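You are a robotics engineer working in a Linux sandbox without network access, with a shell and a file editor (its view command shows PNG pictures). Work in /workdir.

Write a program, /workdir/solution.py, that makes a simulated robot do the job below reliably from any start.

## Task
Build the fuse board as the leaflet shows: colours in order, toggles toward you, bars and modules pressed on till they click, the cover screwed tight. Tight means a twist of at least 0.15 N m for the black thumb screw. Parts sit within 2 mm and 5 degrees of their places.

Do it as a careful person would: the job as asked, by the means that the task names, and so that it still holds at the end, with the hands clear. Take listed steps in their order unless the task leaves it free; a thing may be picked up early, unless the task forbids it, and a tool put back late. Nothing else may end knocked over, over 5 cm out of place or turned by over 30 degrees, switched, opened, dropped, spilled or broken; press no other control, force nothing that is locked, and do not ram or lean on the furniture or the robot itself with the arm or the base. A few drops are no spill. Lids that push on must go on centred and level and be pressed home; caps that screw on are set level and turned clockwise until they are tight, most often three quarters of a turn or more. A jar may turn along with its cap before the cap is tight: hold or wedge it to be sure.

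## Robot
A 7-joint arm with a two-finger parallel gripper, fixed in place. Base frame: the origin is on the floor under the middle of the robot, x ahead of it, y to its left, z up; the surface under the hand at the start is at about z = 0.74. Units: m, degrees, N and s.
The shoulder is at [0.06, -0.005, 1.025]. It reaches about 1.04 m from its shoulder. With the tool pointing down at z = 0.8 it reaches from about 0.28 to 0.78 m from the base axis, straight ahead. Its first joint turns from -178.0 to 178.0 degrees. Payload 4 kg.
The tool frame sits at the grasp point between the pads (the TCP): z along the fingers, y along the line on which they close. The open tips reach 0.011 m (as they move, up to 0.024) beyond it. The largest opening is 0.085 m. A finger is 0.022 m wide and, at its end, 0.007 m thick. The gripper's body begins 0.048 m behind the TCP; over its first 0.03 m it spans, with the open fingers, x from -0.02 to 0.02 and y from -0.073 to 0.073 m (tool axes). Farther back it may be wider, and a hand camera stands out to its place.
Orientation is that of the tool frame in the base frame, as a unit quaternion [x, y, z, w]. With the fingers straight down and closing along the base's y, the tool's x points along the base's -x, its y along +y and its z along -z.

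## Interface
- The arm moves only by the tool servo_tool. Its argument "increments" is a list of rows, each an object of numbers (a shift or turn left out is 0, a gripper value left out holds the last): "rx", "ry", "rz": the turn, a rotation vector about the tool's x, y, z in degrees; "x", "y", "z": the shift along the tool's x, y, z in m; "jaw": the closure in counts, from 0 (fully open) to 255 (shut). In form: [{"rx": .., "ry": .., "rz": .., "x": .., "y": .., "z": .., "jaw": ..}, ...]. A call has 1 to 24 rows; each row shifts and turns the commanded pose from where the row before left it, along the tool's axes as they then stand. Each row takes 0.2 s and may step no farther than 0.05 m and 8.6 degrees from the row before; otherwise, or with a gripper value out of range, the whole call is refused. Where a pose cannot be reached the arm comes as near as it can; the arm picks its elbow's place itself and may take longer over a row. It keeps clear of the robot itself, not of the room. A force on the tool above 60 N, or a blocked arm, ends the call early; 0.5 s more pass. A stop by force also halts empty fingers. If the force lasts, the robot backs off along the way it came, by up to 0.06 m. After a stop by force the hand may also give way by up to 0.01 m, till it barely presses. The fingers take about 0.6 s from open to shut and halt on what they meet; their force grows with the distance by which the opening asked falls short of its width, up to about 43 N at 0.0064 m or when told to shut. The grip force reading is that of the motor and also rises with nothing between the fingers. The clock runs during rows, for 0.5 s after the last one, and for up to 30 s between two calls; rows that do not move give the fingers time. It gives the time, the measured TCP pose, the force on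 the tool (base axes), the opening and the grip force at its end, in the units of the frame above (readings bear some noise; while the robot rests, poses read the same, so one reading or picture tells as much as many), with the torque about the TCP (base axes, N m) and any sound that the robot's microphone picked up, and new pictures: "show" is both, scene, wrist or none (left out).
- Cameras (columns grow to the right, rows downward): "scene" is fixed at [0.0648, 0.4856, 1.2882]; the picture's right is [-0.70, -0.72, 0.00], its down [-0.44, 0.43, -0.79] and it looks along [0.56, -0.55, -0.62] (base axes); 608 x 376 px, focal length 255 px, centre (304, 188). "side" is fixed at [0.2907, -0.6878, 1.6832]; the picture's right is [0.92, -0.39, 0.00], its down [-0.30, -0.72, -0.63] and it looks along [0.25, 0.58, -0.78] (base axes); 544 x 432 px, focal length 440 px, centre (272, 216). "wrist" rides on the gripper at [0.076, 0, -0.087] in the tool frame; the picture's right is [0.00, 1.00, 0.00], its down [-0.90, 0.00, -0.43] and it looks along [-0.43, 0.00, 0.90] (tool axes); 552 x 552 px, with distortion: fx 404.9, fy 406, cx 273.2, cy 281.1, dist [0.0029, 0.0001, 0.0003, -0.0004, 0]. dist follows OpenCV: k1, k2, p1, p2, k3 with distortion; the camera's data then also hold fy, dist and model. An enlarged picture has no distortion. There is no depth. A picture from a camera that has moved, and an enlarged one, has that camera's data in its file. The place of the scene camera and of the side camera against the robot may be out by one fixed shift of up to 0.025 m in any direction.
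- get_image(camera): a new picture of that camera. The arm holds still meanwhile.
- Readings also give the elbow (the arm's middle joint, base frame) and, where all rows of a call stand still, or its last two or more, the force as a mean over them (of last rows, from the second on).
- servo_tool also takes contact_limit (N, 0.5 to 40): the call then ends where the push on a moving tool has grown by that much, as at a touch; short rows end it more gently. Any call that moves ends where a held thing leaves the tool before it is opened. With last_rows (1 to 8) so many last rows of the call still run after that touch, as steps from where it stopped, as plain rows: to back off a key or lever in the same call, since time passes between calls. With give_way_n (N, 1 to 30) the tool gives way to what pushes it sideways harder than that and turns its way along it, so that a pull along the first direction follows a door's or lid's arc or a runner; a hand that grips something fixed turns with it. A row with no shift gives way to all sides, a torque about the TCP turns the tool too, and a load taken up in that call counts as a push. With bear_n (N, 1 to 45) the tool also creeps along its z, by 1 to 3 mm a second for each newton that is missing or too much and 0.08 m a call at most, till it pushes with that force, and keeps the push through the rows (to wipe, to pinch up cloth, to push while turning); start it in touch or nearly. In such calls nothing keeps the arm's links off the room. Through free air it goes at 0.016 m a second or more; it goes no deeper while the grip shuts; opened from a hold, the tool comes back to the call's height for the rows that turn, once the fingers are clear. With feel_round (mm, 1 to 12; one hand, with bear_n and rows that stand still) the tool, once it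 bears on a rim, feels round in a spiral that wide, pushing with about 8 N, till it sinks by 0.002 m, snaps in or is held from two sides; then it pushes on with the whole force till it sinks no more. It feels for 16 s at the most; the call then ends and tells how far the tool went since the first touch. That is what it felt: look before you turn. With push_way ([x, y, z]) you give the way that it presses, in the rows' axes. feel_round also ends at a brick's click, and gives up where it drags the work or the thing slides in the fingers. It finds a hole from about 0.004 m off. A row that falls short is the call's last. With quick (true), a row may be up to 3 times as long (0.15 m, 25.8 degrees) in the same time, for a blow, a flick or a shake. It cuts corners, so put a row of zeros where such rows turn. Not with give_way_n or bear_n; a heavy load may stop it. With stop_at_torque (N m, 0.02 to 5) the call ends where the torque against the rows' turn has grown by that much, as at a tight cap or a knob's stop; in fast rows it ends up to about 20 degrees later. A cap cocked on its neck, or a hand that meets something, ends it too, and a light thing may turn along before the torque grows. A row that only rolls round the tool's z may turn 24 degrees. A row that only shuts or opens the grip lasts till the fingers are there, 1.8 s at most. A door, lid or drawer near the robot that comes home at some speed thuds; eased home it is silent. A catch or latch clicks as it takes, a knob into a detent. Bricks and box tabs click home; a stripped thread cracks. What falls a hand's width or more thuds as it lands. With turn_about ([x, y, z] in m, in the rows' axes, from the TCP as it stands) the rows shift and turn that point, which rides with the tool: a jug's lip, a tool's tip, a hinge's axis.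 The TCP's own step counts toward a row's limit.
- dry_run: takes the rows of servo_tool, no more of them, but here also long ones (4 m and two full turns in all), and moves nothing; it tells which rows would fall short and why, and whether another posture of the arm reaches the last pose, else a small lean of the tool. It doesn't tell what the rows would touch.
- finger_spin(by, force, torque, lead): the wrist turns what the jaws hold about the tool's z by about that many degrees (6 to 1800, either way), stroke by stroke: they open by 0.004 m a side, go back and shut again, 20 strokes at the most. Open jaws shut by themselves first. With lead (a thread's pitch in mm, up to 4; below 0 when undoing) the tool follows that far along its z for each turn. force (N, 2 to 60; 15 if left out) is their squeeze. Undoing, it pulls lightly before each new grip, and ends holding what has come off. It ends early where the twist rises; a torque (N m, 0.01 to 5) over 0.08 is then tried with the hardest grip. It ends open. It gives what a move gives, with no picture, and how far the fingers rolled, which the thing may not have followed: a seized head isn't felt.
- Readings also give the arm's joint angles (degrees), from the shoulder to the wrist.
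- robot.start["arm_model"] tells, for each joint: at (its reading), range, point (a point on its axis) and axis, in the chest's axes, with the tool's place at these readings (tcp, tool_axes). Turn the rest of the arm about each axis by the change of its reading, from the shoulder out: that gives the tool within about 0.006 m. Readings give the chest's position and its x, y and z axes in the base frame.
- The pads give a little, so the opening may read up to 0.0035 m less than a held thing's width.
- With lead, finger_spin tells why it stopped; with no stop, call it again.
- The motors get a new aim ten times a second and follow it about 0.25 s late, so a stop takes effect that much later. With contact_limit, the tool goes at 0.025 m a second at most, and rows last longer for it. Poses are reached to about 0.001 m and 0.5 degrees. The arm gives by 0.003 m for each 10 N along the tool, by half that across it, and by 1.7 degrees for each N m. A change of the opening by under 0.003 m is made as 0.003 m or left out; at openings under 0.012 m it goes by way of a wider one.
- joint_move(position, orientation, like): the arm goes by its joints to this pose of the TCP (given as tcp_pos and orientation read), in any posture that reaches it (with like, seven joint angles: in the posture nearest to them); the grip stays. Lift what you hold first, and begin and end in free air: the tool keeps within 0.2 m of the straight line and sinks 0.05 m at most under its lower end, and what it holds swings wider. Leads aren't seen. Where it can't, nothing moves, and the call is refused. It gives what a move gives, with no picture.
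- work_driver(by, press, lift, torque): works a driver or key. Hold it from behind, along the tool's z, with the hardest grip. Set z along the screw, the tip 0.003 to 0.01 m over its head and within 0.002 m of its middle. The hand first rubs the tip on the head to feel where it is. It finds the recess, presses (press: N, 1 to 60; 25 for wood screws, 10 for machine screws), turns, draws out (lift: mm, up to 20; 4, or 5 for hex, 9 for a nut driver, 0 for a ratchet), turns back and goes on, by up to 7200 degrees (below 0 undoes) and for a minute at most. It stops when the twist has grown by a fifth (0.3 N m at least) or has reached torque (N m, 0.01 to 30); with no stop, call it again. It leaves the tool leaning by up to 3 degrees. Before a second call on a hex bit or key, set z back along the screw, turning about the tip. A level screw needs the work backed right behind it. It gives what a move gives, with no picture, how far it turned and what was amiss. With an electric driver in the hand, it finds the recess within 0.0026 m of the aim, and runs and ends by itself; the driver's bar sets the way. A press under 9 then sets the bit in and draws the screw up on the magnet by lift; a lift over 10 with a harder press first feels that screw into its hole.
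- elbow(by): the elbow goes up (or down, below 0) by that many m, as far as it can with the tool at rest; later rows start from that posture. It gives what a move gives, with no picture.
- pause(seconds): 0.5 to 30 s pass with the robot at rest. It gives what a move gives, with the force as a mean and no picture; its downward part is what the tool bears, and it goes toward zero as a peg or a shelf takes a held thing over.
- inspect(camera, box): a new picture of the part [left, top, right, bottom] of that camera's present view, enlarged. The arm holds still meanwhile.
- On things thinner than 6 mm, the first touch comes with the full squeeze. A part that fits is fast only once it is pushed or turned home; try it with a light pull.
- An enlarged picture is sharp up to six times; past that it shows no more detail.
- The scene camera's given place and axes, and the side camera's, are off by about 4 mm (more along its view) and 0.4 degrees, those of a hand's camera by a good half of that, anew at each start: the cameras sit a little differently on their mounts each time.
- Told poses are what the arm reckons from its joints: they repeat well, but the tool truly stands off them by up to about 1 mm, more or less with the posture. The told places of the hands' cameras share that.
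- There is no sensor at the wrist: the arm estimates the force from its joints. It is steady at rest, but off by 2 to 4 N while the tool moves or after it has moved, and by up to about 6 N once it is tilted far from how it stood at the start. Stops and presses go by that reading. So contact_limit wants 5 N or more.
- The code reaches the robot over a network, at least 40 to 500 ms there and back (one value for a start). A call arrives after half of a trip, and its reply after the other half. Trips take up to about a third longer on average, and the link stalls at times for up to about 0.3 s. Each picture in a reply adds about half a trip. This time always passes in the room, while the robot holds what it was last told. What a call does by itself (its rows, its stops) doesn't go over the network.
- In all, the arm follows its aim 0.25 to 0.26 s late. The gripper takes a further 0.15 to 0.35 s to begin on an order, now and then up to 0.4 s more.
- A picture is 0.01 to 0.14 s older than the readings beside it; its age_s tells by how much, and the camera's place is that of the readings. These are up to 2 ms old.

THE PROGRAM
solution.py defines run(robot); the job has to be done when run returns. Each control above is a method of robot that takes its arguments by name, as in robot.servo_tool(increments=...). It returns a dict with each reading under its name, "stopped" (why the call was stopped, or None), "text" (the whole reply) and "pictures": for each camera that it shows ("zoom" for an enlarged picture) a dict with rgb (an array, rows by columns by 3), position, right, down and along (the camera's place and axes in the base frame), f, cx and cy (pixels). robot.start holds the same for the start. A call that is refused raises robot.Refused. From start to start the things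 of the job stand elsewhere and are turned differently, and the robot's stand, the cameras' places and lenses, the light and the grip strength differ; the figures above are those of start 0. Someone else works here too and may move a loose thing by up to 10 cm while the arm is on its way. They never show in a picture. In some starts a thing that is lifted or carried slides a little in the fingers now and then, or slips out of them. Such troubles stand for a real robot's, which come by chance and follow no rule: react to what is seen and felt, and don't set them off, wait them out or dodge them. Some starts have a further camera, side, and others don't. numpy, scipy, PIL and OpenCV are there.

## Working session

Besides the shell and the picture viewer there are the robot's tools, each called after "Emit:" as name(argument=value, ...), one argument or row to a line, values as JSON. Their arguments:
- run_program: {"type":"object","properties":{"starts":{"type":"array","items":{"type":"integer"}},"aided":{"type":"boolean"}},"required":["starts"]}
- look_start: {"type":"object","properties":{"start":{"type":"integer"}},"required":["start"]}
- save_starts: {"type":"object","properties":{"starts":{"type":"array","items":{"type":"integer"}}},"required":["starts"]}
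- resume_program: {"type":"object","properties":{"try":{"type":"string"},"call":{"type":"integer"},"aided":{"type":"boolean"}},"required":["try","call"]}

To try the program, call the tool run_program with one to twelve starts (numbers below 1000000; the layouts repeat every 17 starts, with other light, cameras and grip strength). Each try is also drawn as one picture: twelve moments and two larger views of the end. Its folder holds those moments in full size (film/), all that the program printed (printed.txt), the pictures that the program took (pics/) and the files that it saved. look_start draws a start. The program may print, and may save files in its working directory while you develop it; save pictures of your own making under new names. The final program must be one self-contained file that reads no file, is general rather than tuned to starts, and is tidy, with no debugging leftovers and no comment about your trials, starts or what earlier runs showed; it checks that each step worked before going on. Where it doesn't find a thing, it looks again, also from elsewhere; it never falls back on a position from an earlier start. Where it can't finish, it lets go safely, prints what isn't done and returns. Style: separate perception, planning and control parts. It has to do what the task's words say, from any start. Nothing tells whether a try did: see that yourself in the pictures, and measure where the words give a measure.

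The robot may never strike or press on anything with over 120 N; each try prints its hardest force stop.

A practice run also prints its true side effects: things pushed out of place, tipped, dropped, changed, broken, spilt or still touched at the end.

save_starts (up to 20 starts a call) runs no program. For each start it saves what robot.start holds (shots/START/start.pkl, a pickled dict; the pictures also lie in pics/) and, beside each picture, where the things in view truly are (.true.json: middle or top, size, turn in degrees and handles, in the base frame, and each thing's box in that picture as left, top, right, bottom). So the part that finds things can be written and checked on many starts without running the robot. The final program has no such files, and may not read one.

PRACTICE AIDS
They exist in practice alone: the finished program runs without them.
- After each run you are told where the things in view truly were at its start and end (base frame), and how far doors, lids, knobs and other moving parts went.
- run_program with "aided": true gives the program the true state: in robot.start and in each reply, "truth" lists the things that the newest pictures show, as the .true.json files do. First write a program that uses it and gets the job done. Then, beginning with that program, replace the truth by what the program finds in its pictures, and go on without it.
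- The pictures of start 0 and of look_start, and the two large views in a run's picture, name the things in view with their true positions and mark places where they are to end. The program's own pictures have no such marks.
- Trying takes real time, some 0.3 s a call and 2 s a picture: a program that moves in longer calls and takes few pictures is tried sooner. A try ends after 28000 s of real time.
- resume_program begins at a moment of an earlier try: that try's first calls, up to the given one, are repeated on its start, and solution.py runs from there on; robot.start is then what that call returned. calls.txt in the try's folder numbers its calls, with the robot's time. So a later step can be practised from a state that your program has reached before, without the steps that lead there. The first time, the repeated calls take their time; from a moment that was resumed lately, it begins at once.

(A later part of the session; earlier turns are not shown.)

```bash
cd /workdir; sed -n 290,600p src/h_job.py; cat dev/hooks.py dev/ed.py dev/lib.py dev/ins.py
```

```text
MOST_ATTEMPTS = 12
TIGHT_TORQUE = 0.33
STIFF_TORQUE = 0.4
LOW_HOVER = 0.016
# Where to aim, in mm from the seat, after each miss.
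NUDGES = ((0, 0), (-1, 0), (0, -1.3), (0, 1.3), (1.3, 0), (0, 0), (-1, -1.5), (-1, 1.5), (-2, 0), (2, 0))


class Builder(Worker):
    """Builds the board, step by step."""

    def __init__(self, robot):
        super().__init__(robot)
        self.seats = leaflet_seats(self.scene.case)
        self.shunned, self.failures = [], collections.Counter()
        self.in_work = self.from_rest = None
        self.clicks_before = 0

    @property
    def clicked(self):
        """Whether a click has been heard in the present step."""
        return self.hand.clicks > self.clicks_before

    def steps(self):
        """The leaflet's steps in their order. Each is called until it tells that it is done."""
        fits = [(f"fit the {seat.kind.name}", functools.partial(self.fill, seat)) for seat in self.seats]
        turning = [("stand the case facing the robot", self.square_case)]
        screwing = [("tighten the thumb screw", functools.partial(self.tighten, seat))
                    for seat in self.seats if seat.kind is SCREW]
        first_module = next(k for k, seat in enumerate(self.seats) if seat.kind in MODULES)
        return turning + fits[:first_module] + turning + fits[first_module:] + screwing

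    def build(self):
        """Returns the names of the steps that are not done."""
        steps = [("look the table over", lambda: self.survey() or True)] + self.steps()
        for k, (name, step) in enumerate(steps):
            if not self.persist(name, step):
                return [name for name, _ in steps[k:]]
        return []

    def persist(self, name, step):
        """Tries a step until it is done. Whatever goes wrong, the hand is brought clear before it goes on."""
        self.shunned, self.in_work, self.clicks_before = [], None, self.hand.clicks
        for _ in range(MOST_ATTEMPTS):
            try:
                if step():
                    return True
            except Exception as setback:
                print(f"Could not {name} yet: {setback}.")
                self.failures[self.in_work] += 1
                if not isinstance(setback, Surprise) or self.in_work is self.scene.case:
                    self.get_clear()
        self.get_clear()
        return False

    # ---- the case

    def square_case(self):
        """Carries the case by its rail to where it faces the robot, unless it stands well already."""
        case = self.find(self.scene.case)
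        if self.in_work is None and any(thing.seat for thing in self.scene.parts) and self.planner.case_place() is None:
            return True
        self.examine(case, 3)
        place = self.planner.case_place()
        if place is None or self.failures[case] > 3:
            return True
        self.in_work = case
        onward = self.planner.hand_costs(place, grips_of(CASE), self.router.obstacles(case))
        grip = self.planner.choose_grip(case, onward)
        if grip is None:
            return True
        self.pick(case, grip)
        self.put_down(place)
        return False

    # ---- from the table to the hand

    def spare(self, seat):
        """The loose thing for a seat that lies in the case already, or else promises the least trouble."""
        things = [t for t in self.scene.things if t.kind is seat.kind and t.seat is None]
        astray = [t for t in things if t.frame is None and t.last_seen is not None]
        if astray or all(t.frame is None for t in things):
            self.look_for((astray + things)[0])
        known = [t for t in things if t.frame is not None]
        if not known:
            raise Setback("it is not to be seen")
        return min(known, key=lambda t: (not self.scene.in_case(t), self.failures[t] // 2, t is not self.in_work,
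                                         t.frame[2, 2] < 0.95, t.middle[0]))

    def take(self, thing, seat):
        """Picks up a part for a seat, or else moves what keeps the hand from it; True if it holds the part."""
        self.from_rest, from_hand = self.planner.outlook(thing, seat)
        grip = self.planner.choose_grip(thing, from_hand, self.shunned)
        if grip is None:
            self.set_aside(self.planner.blocker(thing, seat) or thing)
            return False
        self.shunned.append(thing.frame @ grip.frames[0])
        self.pick(thing, grip)
        self.check_hold()
        return True

    def set_aside(self, thing):
        self.examine(thing)
        onward = self.planner.rest_costs(thing, grips_of(thing.kind)).min(0)
        grip = self.planner.choose_grip(thing, onward, self.shunned)
        if grip is None:
            raise Setback(f"the hand cannot get at the {thing.kind.name}")
        self.shunned.append(thing.frame @ grip.frames[0])
        self.pick(thing, grip)
        self.put_down(self.planner.any_rest(self.hand.hold), check=False)

    # ---- from the hand to the seat

    def fill(self, seat):
        """Brings a part one move nearer to its seat; True once it is home."""
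        self.find(seat.base)
        if seat.kind is COMB:
            self.find(self.scene.module_tray)
        if self.hand.hold is None:
            thing = self.in_work = self.spare(seat)
            if self.settle(thing, seat, self.examine(thing, 3 if thing.kind in (ENTRY, SCREW) else 2)):
                return True
            if self.push_on_top(thing, seat) or not self.take(thing, seat):
                return False
        thing = self.hand.hold.thing
        target, place = self.planner.destination(self.hand.hold, seat, self.from_rest)
        if target is None:
            self.put_down(place)
            return False
        self.insert(target, place)
        self.let_go()
        thing.frame = raised(target.base.frame @ place, target.proud)
        if target is not seat:
            return False
        return self.settle(thing, seat, [self.camera.snap(thing.middle, max(thing.shape.radius + 0.02, 0.06))])

    def insert(self, seat, place):
        """Slides the held thing into a seat and presses it till it clicks, with a few tries."""
        hand, base = self.hand, seat.base
        for _ in range(3):
            base.doubt = math.hypot(base.doubt, 0.6 * MM)
            home = self.approach(seat, place)
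            if home is not None and self.slide_in(seat, home) and self.press(seat, place):
                return
            self.failures[seat] += 1
            hand.bear(2, 3)
            clear = base.frame[2, 3] + place[2, 3] + seat.depth + 0.012
            hand.line(raised(hand.aim, clear - hand.hold.thing.frame[2, 3]), 0.005)
            hand.anchor()
        self.get_clear()
        self.examine(base, 3)
        raise Setback("it does not go in")

    def approach(self, seat, place):
        """Brings the held thing to the seat's gate; returns the tool pose for home, or None if it is held up.

        A part of the row passes its neighbour's top with room to spare, and then keeps close to its side."""
        hand = self.hand
        along, across = seat.base.frame[:3, :2].T * MM
        nudge = np.array(NUDGES[self.failures[seat] % len(NUDGES)]) @ (along, across) - 0.5 * along * seat.in_row
        self.travel(raised(seat.base.frame @ place @ inverse(hand.hold.frame), seat.depth + 0.012))
        deep = seat.depth > seat.gate + LOW_HOVER
        home = self.line_up(seat, place, 1.2 * MM if deep else 0.5 * MM)
        if deep:
            hand.line(pose(seat.depth * Z + (2.5 * along + nudge) * seat.in_row) @ home, 0.004, contact_limit=10)
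            hand.line(raised(hand.aim, -0.01), 0.004, contact_limit=10)
            hover = raised(home, seat.gate + LOW_HOVER)
            if not hand.line(hover, 0.004, contact_limit=10):
                if hand.tool[2, 3] - home[2, 3] > seat.depth - 0.01:
                    return None
                hand.line(raised(hand.aim, hover[2, 3] - hand.aim[2, 3]), 0.004, contact_limit=12)
            home = self.line_up(seat, place, 0.5 * MM)
        home = pose(nudge) @ home
        hand.steer(raised(home, seat.gate + MM), Z, 4, point=hand.hold.frame[:3, 3])
        return home

    def line_up(self, seat, place, error):
        """Looks at the held thing and its seat in one picture; returns the tool pose for home."""
        base, picture = seat.base, self.check_hold(0.06)
        for doubt, support in ((base.doubt, 0.3), (GRAVE_DOUBT, 0.45)):
            fit = self.scene.locate(base, [picture], base.frame @ place, doubt)
            if fit.support > support:
                base.doubt = doubt
                base.adjust(fit.as_seen_in(picture), base.frame @ place, error)
                break
        else:
            if fit.sight > 0.02 and self.failures[base, seat] < 2:
                self.failures[base, seat] += 1
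                self.withdraw()
                base.lose()
                raise Surprise(f"the {base.kind.name} is not where it was")
        return base.frame @ place @ inverse(self.hand.hold.frame)

    def slide_in(self, seat, home):
        """Lowers the held thing as far as it goes freely, feeling for the way if need be; True if far enough."""
        hand = self.hand
        for limit in (7, 11, 15) if seat.force else (7, 10):
            hand.lower(hand.tool[2, 3] - home[2, 3] + 5 * MM, limit, 0.003)
            if hand.tool[2, 3] - home[2, 3] < seat.catch:
                return True
        if self.failures[seat] and not seat.in_row:
            hand.bear(9, feel_round=3)
            hand.lower(hand.tool[2, 3] - home[2, 3] + 5 * MM, 7, 0.003)
        return hand.tool[2, 3] - home[2, 3] < seat.catch

    def press(self, seat, place):
        """Presses the held thing home; False if it is a part of the row that has not found its place.

        A click draws the part to its very place, which tells where its base is."""
        hand, base = self.hand, seat.base
        if seat.in_row:
            for force in (seat.force, seat.force + 12):
                if not self.clicked:
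                    hand.bear(force)
            if not self.clicked:
                return False
        elif seat.force and not self.clicked:
            hand.nudge_down(seat.force)
        hand.bear(2, 5)
        offset = (hand.hold.thing.frame - base.frame @ place)[:3, 3]
        if seat.force and self.clicked and abs(offset[2]) < 2.5 * MM:
            base.adjust(pose(offset) @ base.frame, base.frame @ place, 0.5 * MM)
        return True

    def push_on_top(self, thing, seat):
        """Presses with shut fingers on a part that is in its holes but has not clicked; False if that is no use."""
        distance, angle = thing.kind.gap(thing.frame, seat.frame)
        unclicked = seat.force and not seat.in_row and not self.clicked
        if not unclicked or distance > 7 * MM or angle > 8 or self.failures[thing, seat] > 2:
            return False
        tool = self.planner.fingertips_on(thing)
        if tool is None:
            return False
        self.failures[thing, seat] += 1
        self.travel(raised(tool, 0.015), 0.0)
        self.hand.lower(0.025, 7, 0.003)
        self.hand.bear(seat.force + 12)
        self.hand.bear(2, 3)
        self.back_off(0.0)
        return True

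    def settle(self, thing, seat, pictures):
        """Counts a part as fitted if these pictures show it in its seat, and it has clicked where it should."""
        if not self.scene.in_case(thing) or (seat.force and not self.clicked):
            return False
        part = Fit(thing.kind, thing.frame, self.scene.views(pictures, thing), FREE / 8)
        seen = inverse(self.scene.locate(seat.base, pictures, seat.frame, seat.base.doubt).frame) @ part.frame
        home = thing.kind.gap(seen, seat.place)[0] < 8 * MM if seat.force else seat.holds(seen)
        if home and plausible(part, 0.4):
            thing.settle(seat, seen if thing.kind is SCREW else thing.kind.nearest(seat.place, seen))
        return thing.seat is seat

    # ---- the screws

    def tighten(self, seat):
        """Turns a screw that stands in its hole until it holds against the torque, and sees that it is down."""
        screw = next((thing for thing in self.scene.parts if thing.seat is seat), None)
        if screw is None:
            self.fill(seat)
            return False
        self.find(seat.base)
        tight = self.turn_down(screw, seat, float(np.clip(self.screw_height(screw, seat), 0, seat.catch)))
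        screw.frame = raised(seat.frame, 0 if tight else seat.proud / 2)
        if self.screw_height(screw, seat) > 2 * MM or not tight:
            raise Setback("it is not down tight")
        return True

    def screw_height(self, screw, seat):
        """How high over home a screw stands, from close pictures."""
        self.examine(screw)
        offset = (screw.frame - seat.frame)[:3, 3]
        if np.linalg.norm(offset[:2]) > 6 * MM:
            screw.lose()
            raise Setback("it does not stand in its hole")
        return offset[2]

    def turn_down(self, screw, seat, height):
        """Turns a screw stroke by stroke, by some more than its height asks; True if it held against the torque."""
        hand = self.hand
        wide, tight, stiff, span = opened(KNOB_WIDTH, 3.5 * MM), False, False, None
        while not tight and height > -4 * THREAD_PITCH:
            stroke = self.planner.stroke(screw, seat.frame, max(height, 0))
            if stroke is None:
                raise Setback("the fingers have no room to turn it")
            tool, first, last = stroke
            start = tool @ turned(Z, first)
            if span is None or not span[0] <= first <= span[1]:
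                self.withdraw()
                self.travel(raised(start, 0.02), wide)
            else:
                hand.roll(math.degrees(polar(start)[5] - polar(hand.aim)[5]))
            hand.line(start, 0.004)
            span = first, last
            if stiff or height < -3 * THREAD_PITCH:
                tight, stiff = hand.twist_tight(min(last - first, 70), TIGHT_TORQUE), False
            else:
                hand.set_opening(KNOB_WIDTH - 3 * MM)
                stiff = not hand.roll(last - first, stop_at_torque=STIFF_TORQUE)
                hand.set_opening(wide)
            height -= THREAD_PITCH * max(polar(hand.tool)[5] - polar(start)[5], 0.3) / (2 * math.pi)
        self.back_off(wide)
        return tight


def run(robot):
    undone = Builder(robot).build()
    print("Not done: " + "; ".join(undone) + "." if undone else "The fuse board is built.")


# ---------------------------------------------------------------- dev hooks
import pickle,sys,time,traceback,os,warnings; warnings.simplefilter("ignore")
cv2.setNumThreads(1)
np.set_printoptions(precision=1,suppress=True,linewidth=200)
LOG=open('log.txt','w',buffering=1); DEV=dict(calls=0,ref=None,t=0,npic=0,b=None,sb=0)
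KN={'stopped','text','time','tcp_pos','orientation','wrist_force','moment','gripper_width','grip_force','joint angles','elbow','chest position','chest axes','pictures','mean force',"joints allow a turn about the tool's z of",'truth'}
_print=print
def log(*a): _print(*a,file=LOG)
def print(*a):
    log('!!',f"#{DEV['calls']}",*a); DEV['sb']+=1
    if sys.exc_info()[1] is not None and not isinstance(sys.exc_info()[1],Setback): log(traceback.format_exc())
    if not a[0].startswith('Could'): _print(a[0][:80],DEV['sb']-1,'setbacks')
class _Sup(contextlib.suppress):
    def __exit__(s,t,v,tb):
        if t: log('   suppressed',t.__name__,v) if issubclass(t,Setback) else log(''.join(traceback.format_exception(v)))
        return super().__exit__(t,v,tb)
class contextlib: suppress=_Sup
def six(T): t=twist(T); return np.r_[t[:3]*1000,np.degrees(t[3:])].round(1)
def ypr(T): return None if T is None else np.r_[T[:3,3]*1000,Rotation.from_matrix(T[:3,:3]).as_euler('ZYX',degrees=True)].round(1)
class Spy:
    def __init__(s,r): s._r=r; s.start=r.start; s.Refused=r.Refused
    def __getattr__(s,n):
        f=getattr(s._r,n)
        def g(**k):
            DEV['calls']+=1
            try: r=f(**k)
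            except s.Refused as e: log('   REFUSED',n,e); raise
            DEV['last']=r
            if n=='inspect': DEV['npic']+=1; return r
            DEV['t']=r.get('time')
            if 'tcp_pos' not in r: log('   ',n,r.get('text')); return r
            T=pose(r['tcp_pos'],Rotation.from_quat(r['orientation']).as_matrix()); b=DEV['b']
            e=six(inverse(b.hand.aim)@T) if b else 0
            rel='' if DEV['ref'] is None or b.scene.case.frame is None else 'rel'+str(np.r_[b.scene.case.frame[:3,:3].T@(T-DEV['ref'])[:3,3]*1000].round(1))
            st=(r['stopped'] or ''); st='TOUCH' if 'changed by as much' in st else 'TORQUE' if 'torque grew' in st else st and 'STOP:'+st[:200]
            log(f"   #{DEV['calls']} {r['time']:.0f}s {n[:2]}{len(k.get('increments',[]))}",' '.join(f'{a[:4]}={v}' for a,v in k.items() if a not in('increments','position','orientation','like','push_way')),(T[:3,3]*1000).round(1),f'e{np.linalg.norm(e[:3]):.1f}/{np.linalg.norm(e[3:]):.1f}',rel,'F',np.array(r['wrist_force']),f"w{r['gripper_width']*1000:.1f}",('q'+str(np.round(r['joint angles']).astype(int))) if len(k)<2 or n!='servo_tool' else '',st,{a:v for a,v in r.items() if a not in KN and not a.startswith('stopped in')} or '')
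            return r
        return g
def fs(f): return 'None' if f is None else f'{ypr(f.frame)} sight{f.sight:.1f} agr{f.agreement:.2f} new{f.news:.2f} sup{f.support:.2f} mk{f.marked:.2f}'
def hook(cls,name,before=None,after=None):
    f=getattr(cls,name)
    def g(self,*a,**k):
        if before: before(self,*a,**k)
        r=f(self,*a,**k)
        if after: after(self,r,*a,**k)
        return r
    setattr(cls,name,g)
def state(b): return dict(frames=[t.frame for t in b.scene.things],seats=[None if t.seat is None else b.seats.index(t.seat) for t in b.scene.things],table=b.scene.table.planes,corr=b.camera.correction,gains=b.camera.gains,aim=b.hand.aim,start={k:v for k,v in DEV['start'].items() if k!='pictures'},lens={k:v for k,v in b.camera.lens.items() if k!='rgb'},mount=b.camera.told_mount,doubt=[t.doubt for t in b.scene.things],step=DEV.get('step'))
def dump(b): pickle.dump(state(b),open(f"state{DEV['calls']}.pkl",'wb'))
def keep(b,p,*a,**k):
    os.makedirs('p',exist_ok=True); p.n=DEV['calls']; sc=DEV['b'].scene; h=DEV['b'].hand.hold
    pickle.dump(dict(png=cv2.imencode('.png',p.rgb,[cv2.IMWRITE_PNG_COMPRESSION,1])[1],args=(p.frame,p.focal,p.centre,p.tool,p.opening,p.gains),frames=[t.frame for t in sc.things],table=sc.table.planes,hold=h and (sc.things.index(h.thing),h.frame,h.width)),open(f"p/{p.n}.pkl",'wb'))
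def step(b,name,*a):
    DEV['ref']=None; DEV['step']=DEV.get('step',-1)+1; log(f"== {DEV['step']} {name} call {DEV['calls']} t {DEV['t']} cpu {time.process_time():.0f} pics {DEV['npic']}"); dump(b)
hook(Camera,'snap',None,keep)
hook(Builder,'persist',step)
hook(Worker,'survey',None,lambda b,r,*a,**k:[log('  S',t.kind.name,ypr(t.frame),t.doubt*1000) for t in b.scene.things]+[log('corr',six(b.camera.correction))])
hook(Scene,'refine',None,lambda s,r,t,p:log(' refine',t.kind.name,[getattr(q,"n",0) for q in p],ypr(t.frame),'->',fs(r)))
def _r0(s,*a): DEV['fr']=[t.frame for t in s.things]
hook(Scene,'review',_r0,lambda s,r,p,a:log(' review',[getattr(q,"n",0) for q in p],[(t.kind.name,ypr(t.frame)) for t,f in zip(s.things,DEV['fr']) if f is None or t.frame is None or not np.allclose(f,t.frame)]))
hook(Worker,'pick',lambda b,t,g,*a:(DEV.update(ref=None),log(' pick',t.kind.name,ypr(g.frames[0]),f'w{g.widths[0]*1000:.0f} c{g.costs[0]:.1f} lean{lean(t.frame@g.frames[0]):.0f}')))
hook(Scene,'in_hand',None,lambda s,r,h,p:log(' hold',DEV['calls'],'None' if r is None else f'{six(inverse(p.tool)@r.as_seen_in(p)@inverse(h.frame))} sup{r.support:.2f} agr{r.agreement:.2f}'))
hook(Worker,'put_down',lambda b,f,*a,**k:log(' put_down',ypr(f),f'lean{lean(f@inverse(b.hand.hold.frame)):.0f}'))
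_F=Fit.__init__
def _fi(s,*a,**k): _F(s,*a,**k); DEV['fit2']=DEV.get('fit'); DEV['fit']=(s.sight,s.agreement,s.support)
Fit.__init__=_fi
def lf(k='fit'): return 'sight%.2f agr%.2f sup%.2f'%DEV[k]
def _lu(b,r,seat,place,*a):
    DEV['ref']=r; log(' line_up',f'lean{lean(r):.0f}',lf(),'case',ypr(seat.base.frame)[[0,1,3]],f'doubt{seat.base.doubt*1000:.1f}')
hook(Builder,'line_up',None,_lu)
hook(Thing,'adjust',lambda t,f,a,e:log(' adjust',six(inverse(a)@f@inverse(t.frame)@a)[[0,1,2,5]],f'gain{t.doubt**2/(t.doubt**2+e**2):.2f} err{e*1000:.1f}'))
hook(Worker,'last_look',None,lambda b,r,t:log(' last_look',DEV['calls'],r is not None and (r-t.frame)[:3,3]*1000,lf()))
hook(Scene,'locate',None,lambda s,r,*a:DEV.update(loc=r))
hook(Seat,'holds',None,lambda s,r,p:log(' holds',r,six(inverse(s.place)@s.kind.nearest(p,s.place))))
hook(Builder,'settle',None,lambda b,r,t,s,p:b.scene.in_case(t) and log(' glance',DEV['calls'],r,lf('fit2'),lf()))
hook(Worker,'stretch',lambda *a:log(' stretch'))
hook(Planner,'blocker',None,lambda s,r,*a:log(' blocker',r and r.kind.name))
def restore(robot,path):
    s=pickle.load(open(path,'rb')); robot.start=dict(s['start'],**{k:v for k,v in robot.start.items() if k!='pictures'}); robot.start['pictures']={'wrist':dict(s['lens'],rgb=np.zeros((552,552,3),np.uint8))}
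    DEV['start']=robot.start; b=DEV['b']=Builder(robot); b.camera.correction,b.camera.gains,b.camera.told_mount,b.hand.aim=s['corr'],s['gains'],s['mount'],s['aim']
    b.camera.mounts=[twist(s['mount'])]*15; b.scene.table=Table([(0,0),(0,1),(1,0)]); b.scene.table.planes=s['table']
    for t,f,z in zip(b.scene.things,s['frames'],s['seats']):
        t.frame=f
        if z is not None: t.settle(b.seats[z],inverse(b.scene.case.frame)@f)
    b.scene.case.doubt=s.get('doubt',[0.0009])[0]
    DEV['calls']=int(path.split('state')[-1][:-4]); DEV['step']=s['step']-1; return b
def go_on(robot,path,count=99):
    b=restore(robot,path); k=DEV['step']
    for name,st in b.steps()[k:k+count]:
        if not b.persist(name,st): _print('failed',name); break
main=run
def run(robot):
    robot=Spy(robot); DEV['start']=robot.start
    try: main(robot)
    except Exception: log(traceback.format_exc()); _print(traceback.format_exc()[-200:])
    import resource; log('END calls',DEV['calls'],'t',DEV['t'],'cpu',round(time.process_time()),'pics',DEV['npic'],'MB',resource.getrusage(0).ru_maxrss//1024)
hook(Builder,'__init__',None,lambda b,r,*a:DEV.update(b=b))
def sub(p,a,b,cnt=1):
    s=open(p).read(); assert a in s,(p,a); open(p,'w').write(s.replace(a,b,cnt))
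def between(p,a,b,new):
    s=open(p).read(); i=s.index(a); j=s.index(b,i) if b else len(s); open(p,'w').write(s[:i]+new+s[j:])
G,B,A,V,E,F,C,H=['/workdir/src/'+n+'.py' for n in 'a_geometry b_parts c_arm d_vision e_scene f_plan g_control h_job'.split()]
import sys,glob,time,pickle,os; sys.path.insert(0,'/workdir/dev')
os.environ['OMP_NUM_THREADS']=os.environ['OPENBLAS_NUM_THREADS']='1'
for _f in sorted(glob.glob('/workdir/src/*.py')): exec(compile(open(_f).read(),_f,'exec'))
from mont import load,mont
cv2.setNumThreads(1)
np.set_printoptions(precision=2,suppress=True,linewidth=170)
def told(p):
    U,_,W=np.linalg.svd(np.c_[p['right'],p['down'],p['along']]); return pose(p['position'],U@W)
def mount(S): return untwist(np.mean([twist(inverse(p['tool'])@told(p)) for p in S if 'tool' in p],0))
def pic(p,M,C=np.eye(4),gains=1.0): return Picture(p['rgb'],told(p)@C,p['f'],(p['cx']-.5,p['cy']-.5),told(p)@inverse(M),p['width'],gains)
def overlay(p,items,sc=1,view=None,im=None):
    im=cv2.resize(p.rgb if im is None else im,None,fx=sc,fy=sc,interpolation=cv2.INTER_CUBIC)
    for k,T in items:
        i,_=visible_edges(k.shape,carry(inverse(T),p.eye)); P=carry(T,k.shape.edge_points[i])
        if view is not None: P=P[view.in_sight(P)[1]]
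        for u in (p.project(P)[0]+.5)*sc-.5:
            if abs(u).max()<5000: cv2.circle(im,tuple((u*16).round().astype(int)),12,(255,0,255),-1,cv2.LINE_AA,4)
    return im
def shade_im(p): return cv2.resize(np.array([v[0] for v in SHADES.values()],np.uint8)[p.shades],None,fx=2,fy=2,interpolation=cv2.INTER_NEAREST)
def ypr(T): return np.r_[T[:3,3]*1000,Rotation.from_matrix(T[:3,:3]).as_euler('ZYX',degrees=True)].round(1)
def getp(run,n):
    d=pickle.load(open(glob.glob(f'/workdir/runs/{run}*/p/{n}.pkl')[0],'rb')); p=Picture(cv2.imdecode(d['png'],1),*d['args']); sc=Scene()
    for t,f in zip(sc.things,d['frames']): t.frame=f
    sc.table=Table([(0,0),(0,1),(1,0)]); sc.table.planes=d['table']; p.d=d; return p,sc
def getstate(run,n):
    s=pickle.load(open(glob.glob(f'/workdir/runs/{run}*/state{n}.pkl')[0],'rb')); sc=Scene(); seats=leaflet_seats(sc.case)
    sc.table=Table([(0,0),(0,1),(1,0)]); sc.table.planes=s['table']
    for t,f,z in zip(sc.things,s['frames'],s['seats']):
        t.frame=f
        if z is not None: t.settle(seats[z],inverse(sc.case.frame)@f)
    arm=Arm(s['start']); R=Router(arm,sc); return s,sc,seats,Planner(R)
import sys,re,glob
def v(s): return ','.join(x.rstrip('.') for x in s.split())
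for d in sorted(glob.glob(f'/workdir/runs/{sys.argv[1]}*')):
    out=[];name='';cur=None;last=None;hold=''
    for l in open(d+'/log.txt'):
        if l.startswith('=='): name=' '.join(l.split()[4:6]).split(' call')[0]; cur=None
        if l.startswith(' hold'):
            n=l.split()[1]; m=re.search(r'\[(.*?)\]',l); hold=m[1].split() if m else None
        if l.startswith(' adjust'):
            a=re.search(r'\[(.*?)\]',l)[1].split(); e=l.split('err')[1].strip()
            if last=='bear' and cur: cur.append(f'felt({v(" ".join(a[:2]))})')
            else:
                if e=='1.2' or cur is None or last!='high': cur=[name[:8],'#'+n]; out.append(cur)
                cur.append(f'{"H" if e=="1.2" else "L"}({v(" ".join(a[:2]))})'); last='high' if e=='1.2' else 'low'
        if l.startswith(' line_up') and cur: cur[-1]+=l.split('sup')[1][1:4]; ln=l.split()[1]; cur[1]=cur[1].split('/')[0]+'/'+ln[4:]
        m=re.search(r'#(\d+).*?(cont=\S+|bear=\d+) .*rel\[(.*?)\] F \[(.*?)\]',l)
        if m and cur is not None:
            if 'TOUCH' in l or 'snap' in l or 'bear=40' in l or 'feel' in l: cur.append(f"{'T' if 'TOUCH' in l else 'F' if 'feel' in l else 'B'}{'*' if 'snap' in l else ''}({v(m[3])})")
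            last='bear' if 'se5 bear=2 ' in l else last
        elif l.startswith('   #') and last=='bear': last=None
    print(d[-12:])
    for c in out:
        if len(sys.argv)<3 or re.search(sys.argv[2],c[0]): print('  ',' '.join(c))
```

```bash
cd /workdir; cat src/d_vision.py | sed -n 1,470p
```

```text
# ======================================================================================
# Perception: pictures, and the fitting of shapes to their colours and edges
# ======================================================================================

# How each shade looks to the camera, in light and in shadow.
SHADES = {
    "mat": [(150, 178, 154), (112, 140, 114), (62, 84, 62), (186, 206, 190)],
    "wood": [(180, 148, 106), (222, 194, 142), (122, 88, 46), (196, 176, 140), (76, 54, 26), (130, 106, 74)],
    "light": [(230, 228, 224), (196, 194, 194), (180, 182, 192), (190, 182, 168)],
    "grey": [(150, 142, 128), (130, 130, 134), (116, 106, 92)],
    "dark": [(78, 78, 82), (46, 45, 44), (20, 19, 16), (66, 62, 54)],
    "red": [(200, 52, 50), (226, 92, 84), (120, 24, 20)],
    "orange": [(236, 140, 50), (240, 172, 90), (190, 96, 20)],
    "yellow": [(232, 214, 70), (238, 228, 120), (180, 150, 30)],
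    "green": [(50, 150, 64), (120, 200, 130), (24, 92, 30)],
    "teal": [(60, 176, 178), (110, 200, 200), (24, 110, 110)],
    "blue": [(66, 110, 206), (120, 160, 226), (32, 60, 130)],
    "purple": [(140, 70, 190), (184, 134, 216), (84, 36, 116)],
}

# How well each colour of a surface agrees with each shade seen in its place.
AGREEMENT = {
    "mat": {"mat": 1, "dark": 0.35},
    "wood": {"wood": 1, "dark": 0.4, "grey": 0.25, "orange": 0.5, "yellow": 0.3},
    "white": {"light": 1, "grey": 1, "dark": 0.35, "wood": 0.3, "mat": 0.1},
    "grey": {"light": 0.9, "grey": 1, "dark": 0.85, "mat": 0.1, "wood": 0.1},
    "black": {"dark": 1, "grey": 0.6},
    "steel": {"light": 1, "grey": 1, "dark": 0.8, "wood": 0.5, "mat": 0.5},
    "brass": {"yellow": 1, "wood": 0.9, "orange": 0.9, "light": 0.7, "dark": 0.5, "grey": 0.4},
    "copper": {"orange": 1, "wood": 1, "red": 0.7, "light": 0.7, "yellow": 0.5, "dark": 0.3},
    "red": {"red": 1, "orange": 0.3, "dark": 0.1},
    "orange": {"orange": 1, "wood": 0.3, "red": 0.3},
    "yellow": {"yellow": 1, "wood": 0.2},
    "green": {"green": 1, "mat": 0.15, "dark": 0.1},
    "teal": {"teal": 1, "mat": 0.1},
    "blue": {"blue": 1, "dark": 0.1},
    "purple": {"purple": 1},
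    "anything": dict.fromkeys(SHADES, 1),
}
COLOURS = list(AGREEMENT) + ["own"]
AGREES = np.array([[row.get(shade, 0) for shade in SHADES] for row in AGREEMENT.values()], np.float32)
MAT_RGB = np.array((146, 170, 146))
EDGE_BINS = 6


def shade_features(rgb):
    rgb = np.asarray(rgb, np.float32)
    level = rgb.max(-1) + 25
    return np.stack([(rgb[..., 0] - rgb[..., 1]) / level, (rgb[..., 1] - rgb[..., 2]) / level, 0.2 * np.log(level)], -1)


def classify(rgb):
    samples = shade_features([sample for samples in SHADES.values() for sample in samples])
    shade = np.array([k for k, samples in enumerate(SHADES.values()) for _ in samples], np.uint8)
    return shade[(shade_features(rgb) @ samples.T - (samples ** 2).sum(1) / 2).argmax(-1)]


def palette(kind):
    """Colour numbers of a shape's solids as they are on this kind of thing."""
    return np.array([*range(len(AGREEMENT)), COLOURS.index(kind.colour or "anything")], np.uint8)


class Canvas:
    """A camera's depth map and colour map, into which shapes are drawn."""

    def __init__(self, size, focal, centre):
        self.size, self.focal, self.centre = size, focal, centre
        cells = np.arange(size, dtype=np.float32)
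        self.across, self.down = ((cells - np.float32(c)) / np.float32(focal) for c in centre)
        self.depth = np.full((size, size), np.inf, np.float32)
        self.colour = np.zeros((size, size), np.uint8)

    def draw(self, shape, seen_at):
        """Draws a shape whose pose in the camera's frame is `seen_at`."""
        for solid in shape.solids:
            corners = carry(seen_at, solid.corners)
            if corners[:, 2].max() < 0.01:
                continue
            pixels = corners[:, :2] / np.maximum(corners[:, 2:], 0.002) * self.focal + self.centre
            (left, top), (right, bottom) = np.clip([pixels.min(0), pixels.max(0) + 1], 0, self.size).astype(int)
            if left == right or top == bottom:
                continue
            normals = solid.planes[:, :3] @ seen_at[:3, :3].T
            heights = solid.planes[:, 3] - normals @ seen_at[:3, 3]
            slopes = (-normals / np.where(abs(heights) < 1e-7, 1e-7, heights)[:, None]).astype(np.float32)
            nearness = (slopes[:, 0, None] * self.across[left:right])[:, None] + (
                slopes[:, 1, None] * self.down[top:bottom] + slopes[:, 2, None])[:, :, None]
            enter = nearness[heights > 0].min(0, initial=np.inf)
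            depth = self.depth[top:bottom, left:right]
            hit = (enter > nearness[heights <= 0].max(0, initial=0)) & (enter > 1 / depth) & (enter < 200)
            depth[hit] = 1 / enter[hit]
            self.colour[top:bottom, left:right][hit] = COLOURS.index(solid.colour)


class Picture:
    """One picture of the hand's camera. Its maps of shade, edge and depth are at half size."""

    def __init__(self, rgb, frame, focal, centre, tool, opening, gains=1.0):
        self.rgb, self.frame, self.focal, self.centre = rgb, frame, focal, np.array(centre, float)
        self.tool, self.opening, self.gains = tool, opening, gains
        self.size = len(rgb) // 2
        self.eye = frame[:3, 3]
        self._layers = {}

    def project(self, points):
        """Pixels and depths of points in the base frame."""
        local = (points - self.eye) @ self.frame[:3, :3]
        depth = np.maximum(local[..., 2], 0.002)
        return local[..., :2] / depth[..., None] * self.focal + self.centre, depth

    def cells(self, pixels):
        """Flat indices into the half-size maps, and which pixels lie within the picture."""
        cell = ((pixels + 0.5) / 2).astype(np.int32)
        inside = ((cell > 0) & (cell < self.size - 1)).all(-1)
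        return np.where(inside, cell[..., 1] * self.size + cell[..., 0], 0), inside

    def shows(self, point, margin=0.0):
        pixel, depth = self.project(point)
        return (abs(pixel - self.size) < self.size + (margin * self.focal / depth)[..., None]).all(-1) & (depth > 0.02)

    def canvas(self):
        return Canvas(self.size, self.focal / 2, (self.centre - 0.5) / 2)

    def small(self):
        small = cv2.resize(self.rgb, (self.size, self.size), interpolation=cv2.INTER_AREA)
        return cv2.GaussianBlur(small, (0, 0), 0.5)

    def shades(self):
        return classify(self.small * np.float32(self.gains))

    def edge_distances(self):
        """For each direction of an edge, the distance to the nearest one, in quarters of a cell."""
        toned = cv2.LUT(self.small, TONE.astype(np.uint8))
        dx, dy = (cv2.Sobel(toned, cv2.CV_16S, *order) for order in ((1, 0), (0, 1)))
        edges = cv2.Canny(dx, dy, 40, 80, L2gradient=True) > 0
        dx, dy = dx.astype(np.float32), dy.astype(np.float32)
        direction = np.arctan2(2 * (dx * dy).sum(-1), (dx * dx - dy * dy).sum(-1)) / 2 * EDGE_BINS / math.pi
        maps = []
        for k in range(EDGE_BINS):
            alike = abs((direction - k + EDGE_BINS / 2) % EDGE_BINS - EDGE_BINS / 2) < 0.9
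            distance = cv2.distanceTransform((~(edges & alike)).astype(np.uint8), cv2.DIST_L2, 3)
            maps.append(np.minimum(distance * 4, 255).astype(np.uint8).ravel())
        return np.array(maps)

    def finger_depth(self):
        canvas = self.canvas()
        if self.opening is not None:
            canvas.draw(finger_shape(round(self.opening, 3)), inverse(self.frame) @ self.tool)
        return canvas.depth

    def layer(self, thing):
        """The cells that a thing covers, with its depth and colour there."""
        key = thing.frame.tobytes()
        if self._layers.get(thing, (None,))[0] != key:
            canvas = self.canvas()
            if self.shows(thing.middle, 1.5 * thing.shape.radius):
                canvas.draw(thing.shape, inverse(self.frame) @ thing.frame)
            cells = np.flatnonzero(canvas.depth < np.inf).astype(np.int32)
            self._layers[thing] = key, (cells, canvas.depth.flat[cells], palette(thing.kind)[canvas.colour.flat[cells]])
        return self._layers[thing][1]

    def edges_near(self, pixels, along, reach):
        """The way to the likeliest edge across from each point, in pixels, and that edge's contrast."""
        normal = along[:, ::-1] * (1, -1)
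        steps = np.arange(-reach - 2, reach + 3)
        line = (pixels[:, None] + steps[:, None] * normal[:, None]).astype(np.float32)
        profile = sum(TONE[cv2.remap(self.rgb, line + np.float32(k * along[:, None]), None, cv2.INTER_LINEAR,
                                     borderMode=cv2.BORDER_REPLICATE)] for k in (-3, -1.5, 0, 1.5, 3)) / 5
        slope = ndimage.gaussian_filter1d(profile, 0.9, axis=1, order=1, mode="nearest")[:, 1:-1]
        slope = np.sqrt((slope ** 2).sum(-1))
        before, here, after = slope[:, :-2], slope[:, 1:-1], slope[:, 2:]
        peak = (here > before) & (here >= after) & (here > 2)
        offset = steps[2:-2] + peak * 0.5 * (before - after) / np.minimum(before - 2 * here + after, -1e-6)
        merit = peak * here / (here + 8) * np.exp(-(offset / reach) ** 2)
        best = np.arange(len(merit)), merit.argmax(1)
        return normal, offset[best], (peak * here)[best]


# A tone curve that lifts the contrast within dark things.
TONE = (255 * ((np.arange(256) + 6) / 261) ** 0.7).astype(np.float32)


@functools.lru_cache(maxsize=None)
def finger_shape(opening):
    boxes = finger_boxes(opening).grown(0.5 * MM)
    signs = np.array(list(itertools.product(SIDES, repeat=3)))
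    return Shape([Solid((centre + (signs * half) @ axes.T) / MM, "anything")
                  for centre, axes, half in zip(boxes.centres, boxes.axes, boxes.halves)], 0.1)


class View:
    """A picture together with what is expected in it: the table, the known things and the fingers."""

    def __init__(self, picture, things, table):
        self.picture = picture
        canvas = picture.canvas()
        rays = np.stack(np.broadcast_arrays(canvas.across, canvas.down[:, None], np.float32(1)), -1).reshape(-1, 3)
        rays = rays @ picture.frame[:3, :3].T.astype(np.float32)
        depth = np.float32(TABLE_Z - picture.eye[2]) / np.minimum(rays[:, 2], -1e-3)
        on_table = table.holds(picture.eye[:2] + rays[:, :2] * depth[:, None])
        colour = np.where(on_table, COLOURS.index("mat"), COLOURS.index("anything"))
        depth += 0.01
        for thing in things:
            cells, near, paint = picture.layer(thing)
            front = near < depth[cells]
            depth[cells[front]], colour[cells[front]] = near[front], paint[front]
        self.shades = picture.shades.ravel()
        self.explained = AGREES[colour, self.shades]
        self.depth = cv2.erode(np.minimum(depth.reshape(canvas.depth.shape), picture.finger_depth),
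                               np.ones((3, 3), np.uint8)).ravel()

    def in_sight(self, points):
        """The cells at which points appear, whether nothing known hides them, and their depths."""
        pixels, depth = self.picture.project(points)
        cells, inside = self.picture.cells(pixels)
        return cells, inside & (depth < self.depth[cells] + 3 * MM), depth


class Table:
    """The outline of the mat, as half planes."""

    def __init__(self, corners):
        self.planes = ConvexHull(corners).equations

    def holds(self, points, margin=0.0):
        inside = np.ones(points.shape[:-1], bool)
        for a, b, c in self.planes:
            inside &= points[..., 0] * a + points[..., 1] * b < -c - margin
        return inside


def visible_edges(shape, eye):
    """The edge points of a shape that show from an eye in its frame, and which are on its outline."""
    facing = np.einsum("nki,ni->nk", shape.edge_normals, unit(eye - shape.edge_points))
    outline = facing[:, 0] * facing[:, 1] < 0
    chosen = np.flatnonzero(np.where(shape.edge_sharp, facing.max(1) > 0.05, outline))
    chosen = chosen[~shape.hides(eye, shape.edge_points[chosen])]
    return chosen, outline[chosen]


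class Aspects:
    """Samples of a shape's faces and edges as it looks from each side, worked out when first needed."""

    COUNT = 160

    def __init__(self, shape):
        self.shape = shape
        self.ready = np.zeros(7 ** 3, bool)
        self.faces, self.edges, self.along = np.zeros((3, 7 ** 3, self.COUNT, 3), np.float32)
        self.colours = np.zeros((7 ** 3, self.COUNT), np.uint8)
        self.face_weights = np.zeros((7 ** 3, self.COUNT), np.float32)

    def index(self, directions):
        steps = np.round(3 * directions / abs(directions).max(1, keepdims=True)).astype(int)
        index = (steps + 3) @ (49, 7, 1)
        for k in np.unique(index[~self.ready[index]]):
            self._work_out(k)
        return index

    def _spread(self, share, phase):
        """Indices drawn by their shares, so that the first few are as evenly spread as all of them."""
        return np.searchsorted(np.cumsum(share) / share.sum(), (np.arange(self.COUNT) * 0.618034 + phase) % 1)

    def _work_out(self, k):
        shape, random = self.shape, np.random.default_rng(k)
        look = -unit(np.array(np.unravel_index(k, (7, 7, 7))) - 3 + (0.02, 0.03, 0.05))
        right = unit(np.cross(look, (0.48, 0.6, 0.64)))
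        distance = 0.25 + shape.radius
        camera = pose(shape.middle - distance * look, np.c_[right, np.cross(look, right), look])
        canvas = Canvas(64, 30 * distance / shape.radius, (31.5, 31.5))
        canvas.draw(shape, inverse(camera))
        rows, columns = np.nonzero(canvas.depth < np.inf)
        colours = canvas.colour[rows, columns]
        share = np.bincount(colours)[colours] ** -0.4 * np.where(colours == COLOURS.index("own"), 1.5, 1)
        picks = self._spread(share, 0.3)
        rows, columns = rows[picks], columns[picks]
        rays = np.c_[canvas.across[columns], canvas.down[rows], np.ones(self.COUNT)]
        self.faces[k] = carry(camera, rays * canvas.depth[rows, columns, None])
        self.colours[k] = colours[picks]
        self.face_weights[k] = len(colours) / canvas.focal ** 2 * distance ** 2 / shape.radius ** 2
        chosen, outline = visible_edges(shape, camera[:3, 3])
        share = np.linalg.norm(np.cross(shape.edge_along[chosen], look), axis=1) * (1 + outline)
        picks = chosen[self._spread(share, random.random())]
        self.edges[k], self.along[k] = shape.edge_points[picks], shape.edge_along[picks]
        self.ready[k] = True


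aspects_of = functools.lru_cache(maxsize=None)(Aspects)


def compare(kind, frames, views, samples, blur):
    """For many poses at once: the share of the thing in sight, how well its colours agree, how much
    of the pictures it explains that nothing else does, and how near its edges lie to seen ones."""
    aspects, colours = aspects_of(kind.shape), palette(kind)
    turns, places = frames[:, :3, :3].astype(np.float32), frames[:, None, :3, 3].astype(np.float32)
    sums = np.zeros((6, len(frames)))
    for view in views:
        picture = view.picture
        near = np.flatnonzero(picture.shows(turns @ kind.shape.middle + places[:, 0], kind.shape.radius))
        if not len(near):
            continue
        back, place = turns[near].transpose(0, 2, 1), places[near]
        index = aspects.index((back @ (picture.eye - place[:, 0])[..., None])[..., 0] - kind.shape.middle)
        cells, seen, _ = view.in_sight(aspects.faces[index, :samples] @ back + place)
        agrees = AGREES[colours[aspects.colours[index, :samples]], view.shades[cells]] * seen
        size, news = aspects.face_weights[index, 0], agrees - view.explained[cells] * seen
        sums[:4, near] += (seen.mean(1), agrees.mean(1), size * news.mean(1), size * seen.mean(1))
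        if blur:
            points = aspects.edges[index, :samples] @ back + place
            cells, seen, depth = view.in_sight(points)
            normal = np.cross(points - picture.eye, aspects.along[index, :samples] @ back) @ picture.frame[:3, :2]
            bins = np.round(np.arctan2(normal[..., 1], normal[..., 0]) * EDGE_BINS / math.pi).astype(int) % EDGE_BINS
            apart = picture.edge_distances[bins, cells] / (4 + 2 * blur * picture.focal / depth)
            sums[4:6, near] += (seen.mean(1), (np.exp(-apart ** 2) * seen).mean(1))
    sight, agreeing, news, area, edges_seen, edges_met = sums
    area = area + 0.3 * area / np.maximum(sight, 1e-6) + 1e-6
    return sight, agreeing / (sight + 0.3), news / area, edges_met / (edges_seen + 0.3)


def likeness(kind, frames, views, samples=48, blur=None):
    _, agreement, news, edges = compare(kind, frames, views, samples, blur)
    sunk = np.maximum(TABLE_Z - (frames[:, 2, :3] @ kind.shape.hull.T).min(1) - frames[:, 2, 3] - 2 * MM, 0)
    return agreement + news + edges - 20 * sunk


FREE = np.array([0.02, 0.02, 0.02, 0.5, 0.5, 0.5])
STANDING = np.array([0.02, 0.02, 0.0005, 0.001, 0.001, 0.5])
IN_HAND = np.array([0.0007, 0.0003, 0.004, 0.01, 0.05, 0.01])
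UNMOVED = np.array([0.001, 0.001, 0.0004, 0.001, 0.001, 0.007])
NESTED = np.array([0.002, 0.002, 0.001, 0.02, 0.02, 0.03])


class Fit:
    """A pose fitted to the edges in some views, with measures of how well it accounts for them.

    `slack` tells how far it may shift and turn from the guess, along the axes of the frame `axes`. In each
    view it may look shifted by a little more, and nearer or farther by what its size may be wrong."""

    def __init__(self, kind, guess, views, slack=FREE, axes=None, reaches=(4, 2.5, 1.5, 0.8, 0.5), size_error=0.5 * MM):
        self.kind, self.frame, middle = kind, guess, carry(guess, kind.shape.middle)
        self.axes = pose(middle, guess[:3, :3]) if axes is None else axes
        self.views = [view for view in views if view.picture.shows(middle, kind.shape.radius)]
        self.rays = [middle - view.picture.eye for view in self.views]
        spreads = [np.eye(3) * (0.3 * MM) ** 2 + np.outer(ray, ray) * (size_error / kind.shape.radius) ** 2
                   for ray in self.rays]
        self.stiffness = linalg.block_diag(np.diag(slack ** -2.0), *map(np.linalg.inv, spreads))
        self.state = np.zeros(len(self.stiffness))
        self.support = 0.0
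        for reach in reaches:
            self._improve(guess, reach * MM)
        self.sight, self.agreement, self.news, _ = (
            float(value[0]) for value in compare(kind, self.frame[None], self.views, Aspects.COUNT, None))
        self.marked = self._marks_agree()
        self.score = self.agreement + self.news + 2 * self.support + 0.5 * self.marked

    def as_seen_in(self, picture):
        """The pose with the small shift that suits one picture, as the arm stood for it."""
        for view, ray, shift in zip(self.views, map(unit, self.rays), self.state[6:].reshape(-1, 3)):
            if view.picture is picture:
                return pose(shift - ray * (ray @ shift)) @ self.frame
        return self.frame

    def _marks_agree(self):
        """The share of the thing's own colour that shows where it should."""
        aspects, own, agreeing, seen = aspects_of(self.kind.shape), COLOURS.index("own"), 0.0, 0.0
        if self.kind.colour is None:
            return 1.0
        for view in self.views:
            k = aspects.index(carry(inverse(self.frame), view.picture.eye[None]) - self.kind.shape.middle)[0]
            cells, shown, _ = view.in_sight(carry(self.frame, aspects.faces[k, aspects.colours[k] == own]))
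            agreeing += AGREES[palette(self.kind)[own], view.shades[cells[shown]]].sum()
            seen += shown.sum()
        return float(agreeing / (seen + 2))

    def _improve(self, guess, reach):
        rows = [self._measure(k, reach) for k in range(len(self.views))]
        rows = [row for row in rows if row is not None]
        if not rows:
            return
        slopes, misses, weights, scales, fine, counts = (np.concatenate(column) for column in zip(*rows))
        step = np.zeros(len(self.state))
        for _ in range(6):
            trust = weights / (1 + ((misses - slopes @ step) / scales) ** 2) ** 2 / scales ** 2
            normal = slopes.T @ (slopes * trust[:, None]) + self.stiffness
            step = np.linalg.solve(normal, slopes.T @ (trust * misses) - self.stiffness @ self.state)
        self.state += step
        self.frame = squared(self.axes @ untwist(self.state[:6]) @ inverse(self.axes) @ guess)
        met = fine * np.exp(-((misses - slopes @ step) / scales) ** 2 / 2)
        self.support = float((met * counts).sum() / (counts.sum() + 10))

    def _measure(self, k, reach):
        """How far the seen edges lie from the shape's in one view, and how the unknowns move them."""
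        view, shape = self.views[k], self.kind.shape
        picture, own = view.picture, slice(6 + 3 * k, 9 + 3 * k)
        frame = pose(self.state[own]) @ self.frame
        chosen, outline = visible_edges(shape, carry(inverse(frame), picture.eye))
        points = carry(frame, shape.edge_points[chosen])
        _, seen, depth = view.in_sight(points)
        if seen.sum() < 8:
            return None
        chosen, outline, points, depth = chosen[seen], outline[seen], points[seen], depth[seen]
        pixels = picture.project(points)[0]
        along = picture.project(points + 0.1 * MM * shape.edge_along[chosen] @ frame[:3, :3].T)[0] - pixels
        length = np.linalg.norm(along, axis=1) * depth / (0.1 * MM * picture.focal)
        scale = picture.focal / np.median(depth)
        reach = int(np.clip(round(reach * scale), 2, 30))
        normal, misses, contrast = picture.edges_near(pixels, unit(along), reach)
        push = np.c_[normal * picture.focal, -((pixels - picture.centre) * normal).sum(1)] / depth[:, None]
        push = push @ picture.frame[:3, :3].T
        centre = carry(self.axes, self.state[:3])
        slopes = np.zeros((len(points), len(self.state)))
        slopes[:, :3] = push @ self.axes[:3, :3]
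        slopes[:, 3:6] = np.cross(points - centre, push) @ self.axes[:3, :3]
        slopes[:, own] = push
        counts = np.minimum(length, 1) * (1 + outline)
        weights = counts * contrast / (contrast + 6) * min(1, 60 / len(points))
        return slopes, misses, weights, np.full(len(points), max(0.8, reach / 3)), contrast / (contrast + 2), counts


def spun(frames, middle, shifts, turns):
    """Poses shifted and turned about a body's middle, both along the base's axes."""
    out = frames.copy()
    out[:, :3, :3] = Rotation.from_rotvec(turns).as_matrix() @ frames[:, :3, :3]
    out[:, :3, 3] += shifts + (frames[:, :3, :3] - out[:, :3, :3]) @ middle
    return out


def distinct(kind, frames, scores, count, apart):
    """The indices of the best poses, leaving out those that lie close to a better one."""
    order = np.argsort(-scores)[:30 * count]
    marks = np.array([[0, 0, 0], [0, 0, 1], [0, 0, 0] if kind.round else [1, 0, 0]]) * kind.shape.radius * 0.6
    spots = [np.einsum("nij,mj->nmi", frames[order, :3, :3], carry(s, marks + kind.shape.middle))
             + frames[order, None, :3, 3] for s in kind.symmetries[:1 if kind.round else None]]
    free, kept = np.ones(len(order), bool), []
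    while free.any() and len(kept) < count:
        k = free.argmax()
        kept.append(order[k])
        for twin in spots:
            free &= np.linalg.norm(twin - spots[0][k], axis=2).max(1) > apart
    return np.array(kept)


def search(kind, frames, views, shift, angle, standing=False, keep=4):
    """Fits from the most promising of many rough poses, which may be off by `shift` and `angle`."""
    random = np.random.default_rng(1)
    scores = np.concatenate([likeness(kind, frames[k:k + 2000], views, 40) for k in range(0, len(frames), 2000)])
    mask = np.array([1, 1, 0, 0, 0, 1]) if standing else np.ones(6)
    for count, scale in ((40, 1), (30, 0.8), (20, 0.6), (14, 0.45), (10, 0.33), (8, 0.25), (8, 0.18)):
        frames = frames[distinct(kind, frames, scores, count, 2 * shift * max(scale, 0.5))]
        tries = 400 // count
        noise = random.normal(size=(len(frames), tries, 6)) * mask * scale * np.repeat((shift, math.radians(angle)), 3)
        noise *= random.random((len(frames), tries, 6)) < 0.6
        noise[:, 0] = 0
        noise = noise.reshape(-1, 6)
        frames = spun(np.repeat(frames, tries, 0), kind.shape.middle, noise[:, :3], noise[:, 3:])
        scores = likeness(kind, frames, views, 48 if scale > 0.5 else 96, shift * scale * 0.6)
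        best = scores.reshape(-1, tries).argmax(1) + np.arange(0, len(scores), tries)
        frames, scores = frames[best], scores[best]
    return [Fit(kind, frame, views, STANDING if standing else FREE)
            for frame in frames[distinct(kind, frames, scores, keep, shift / 2)]]
```

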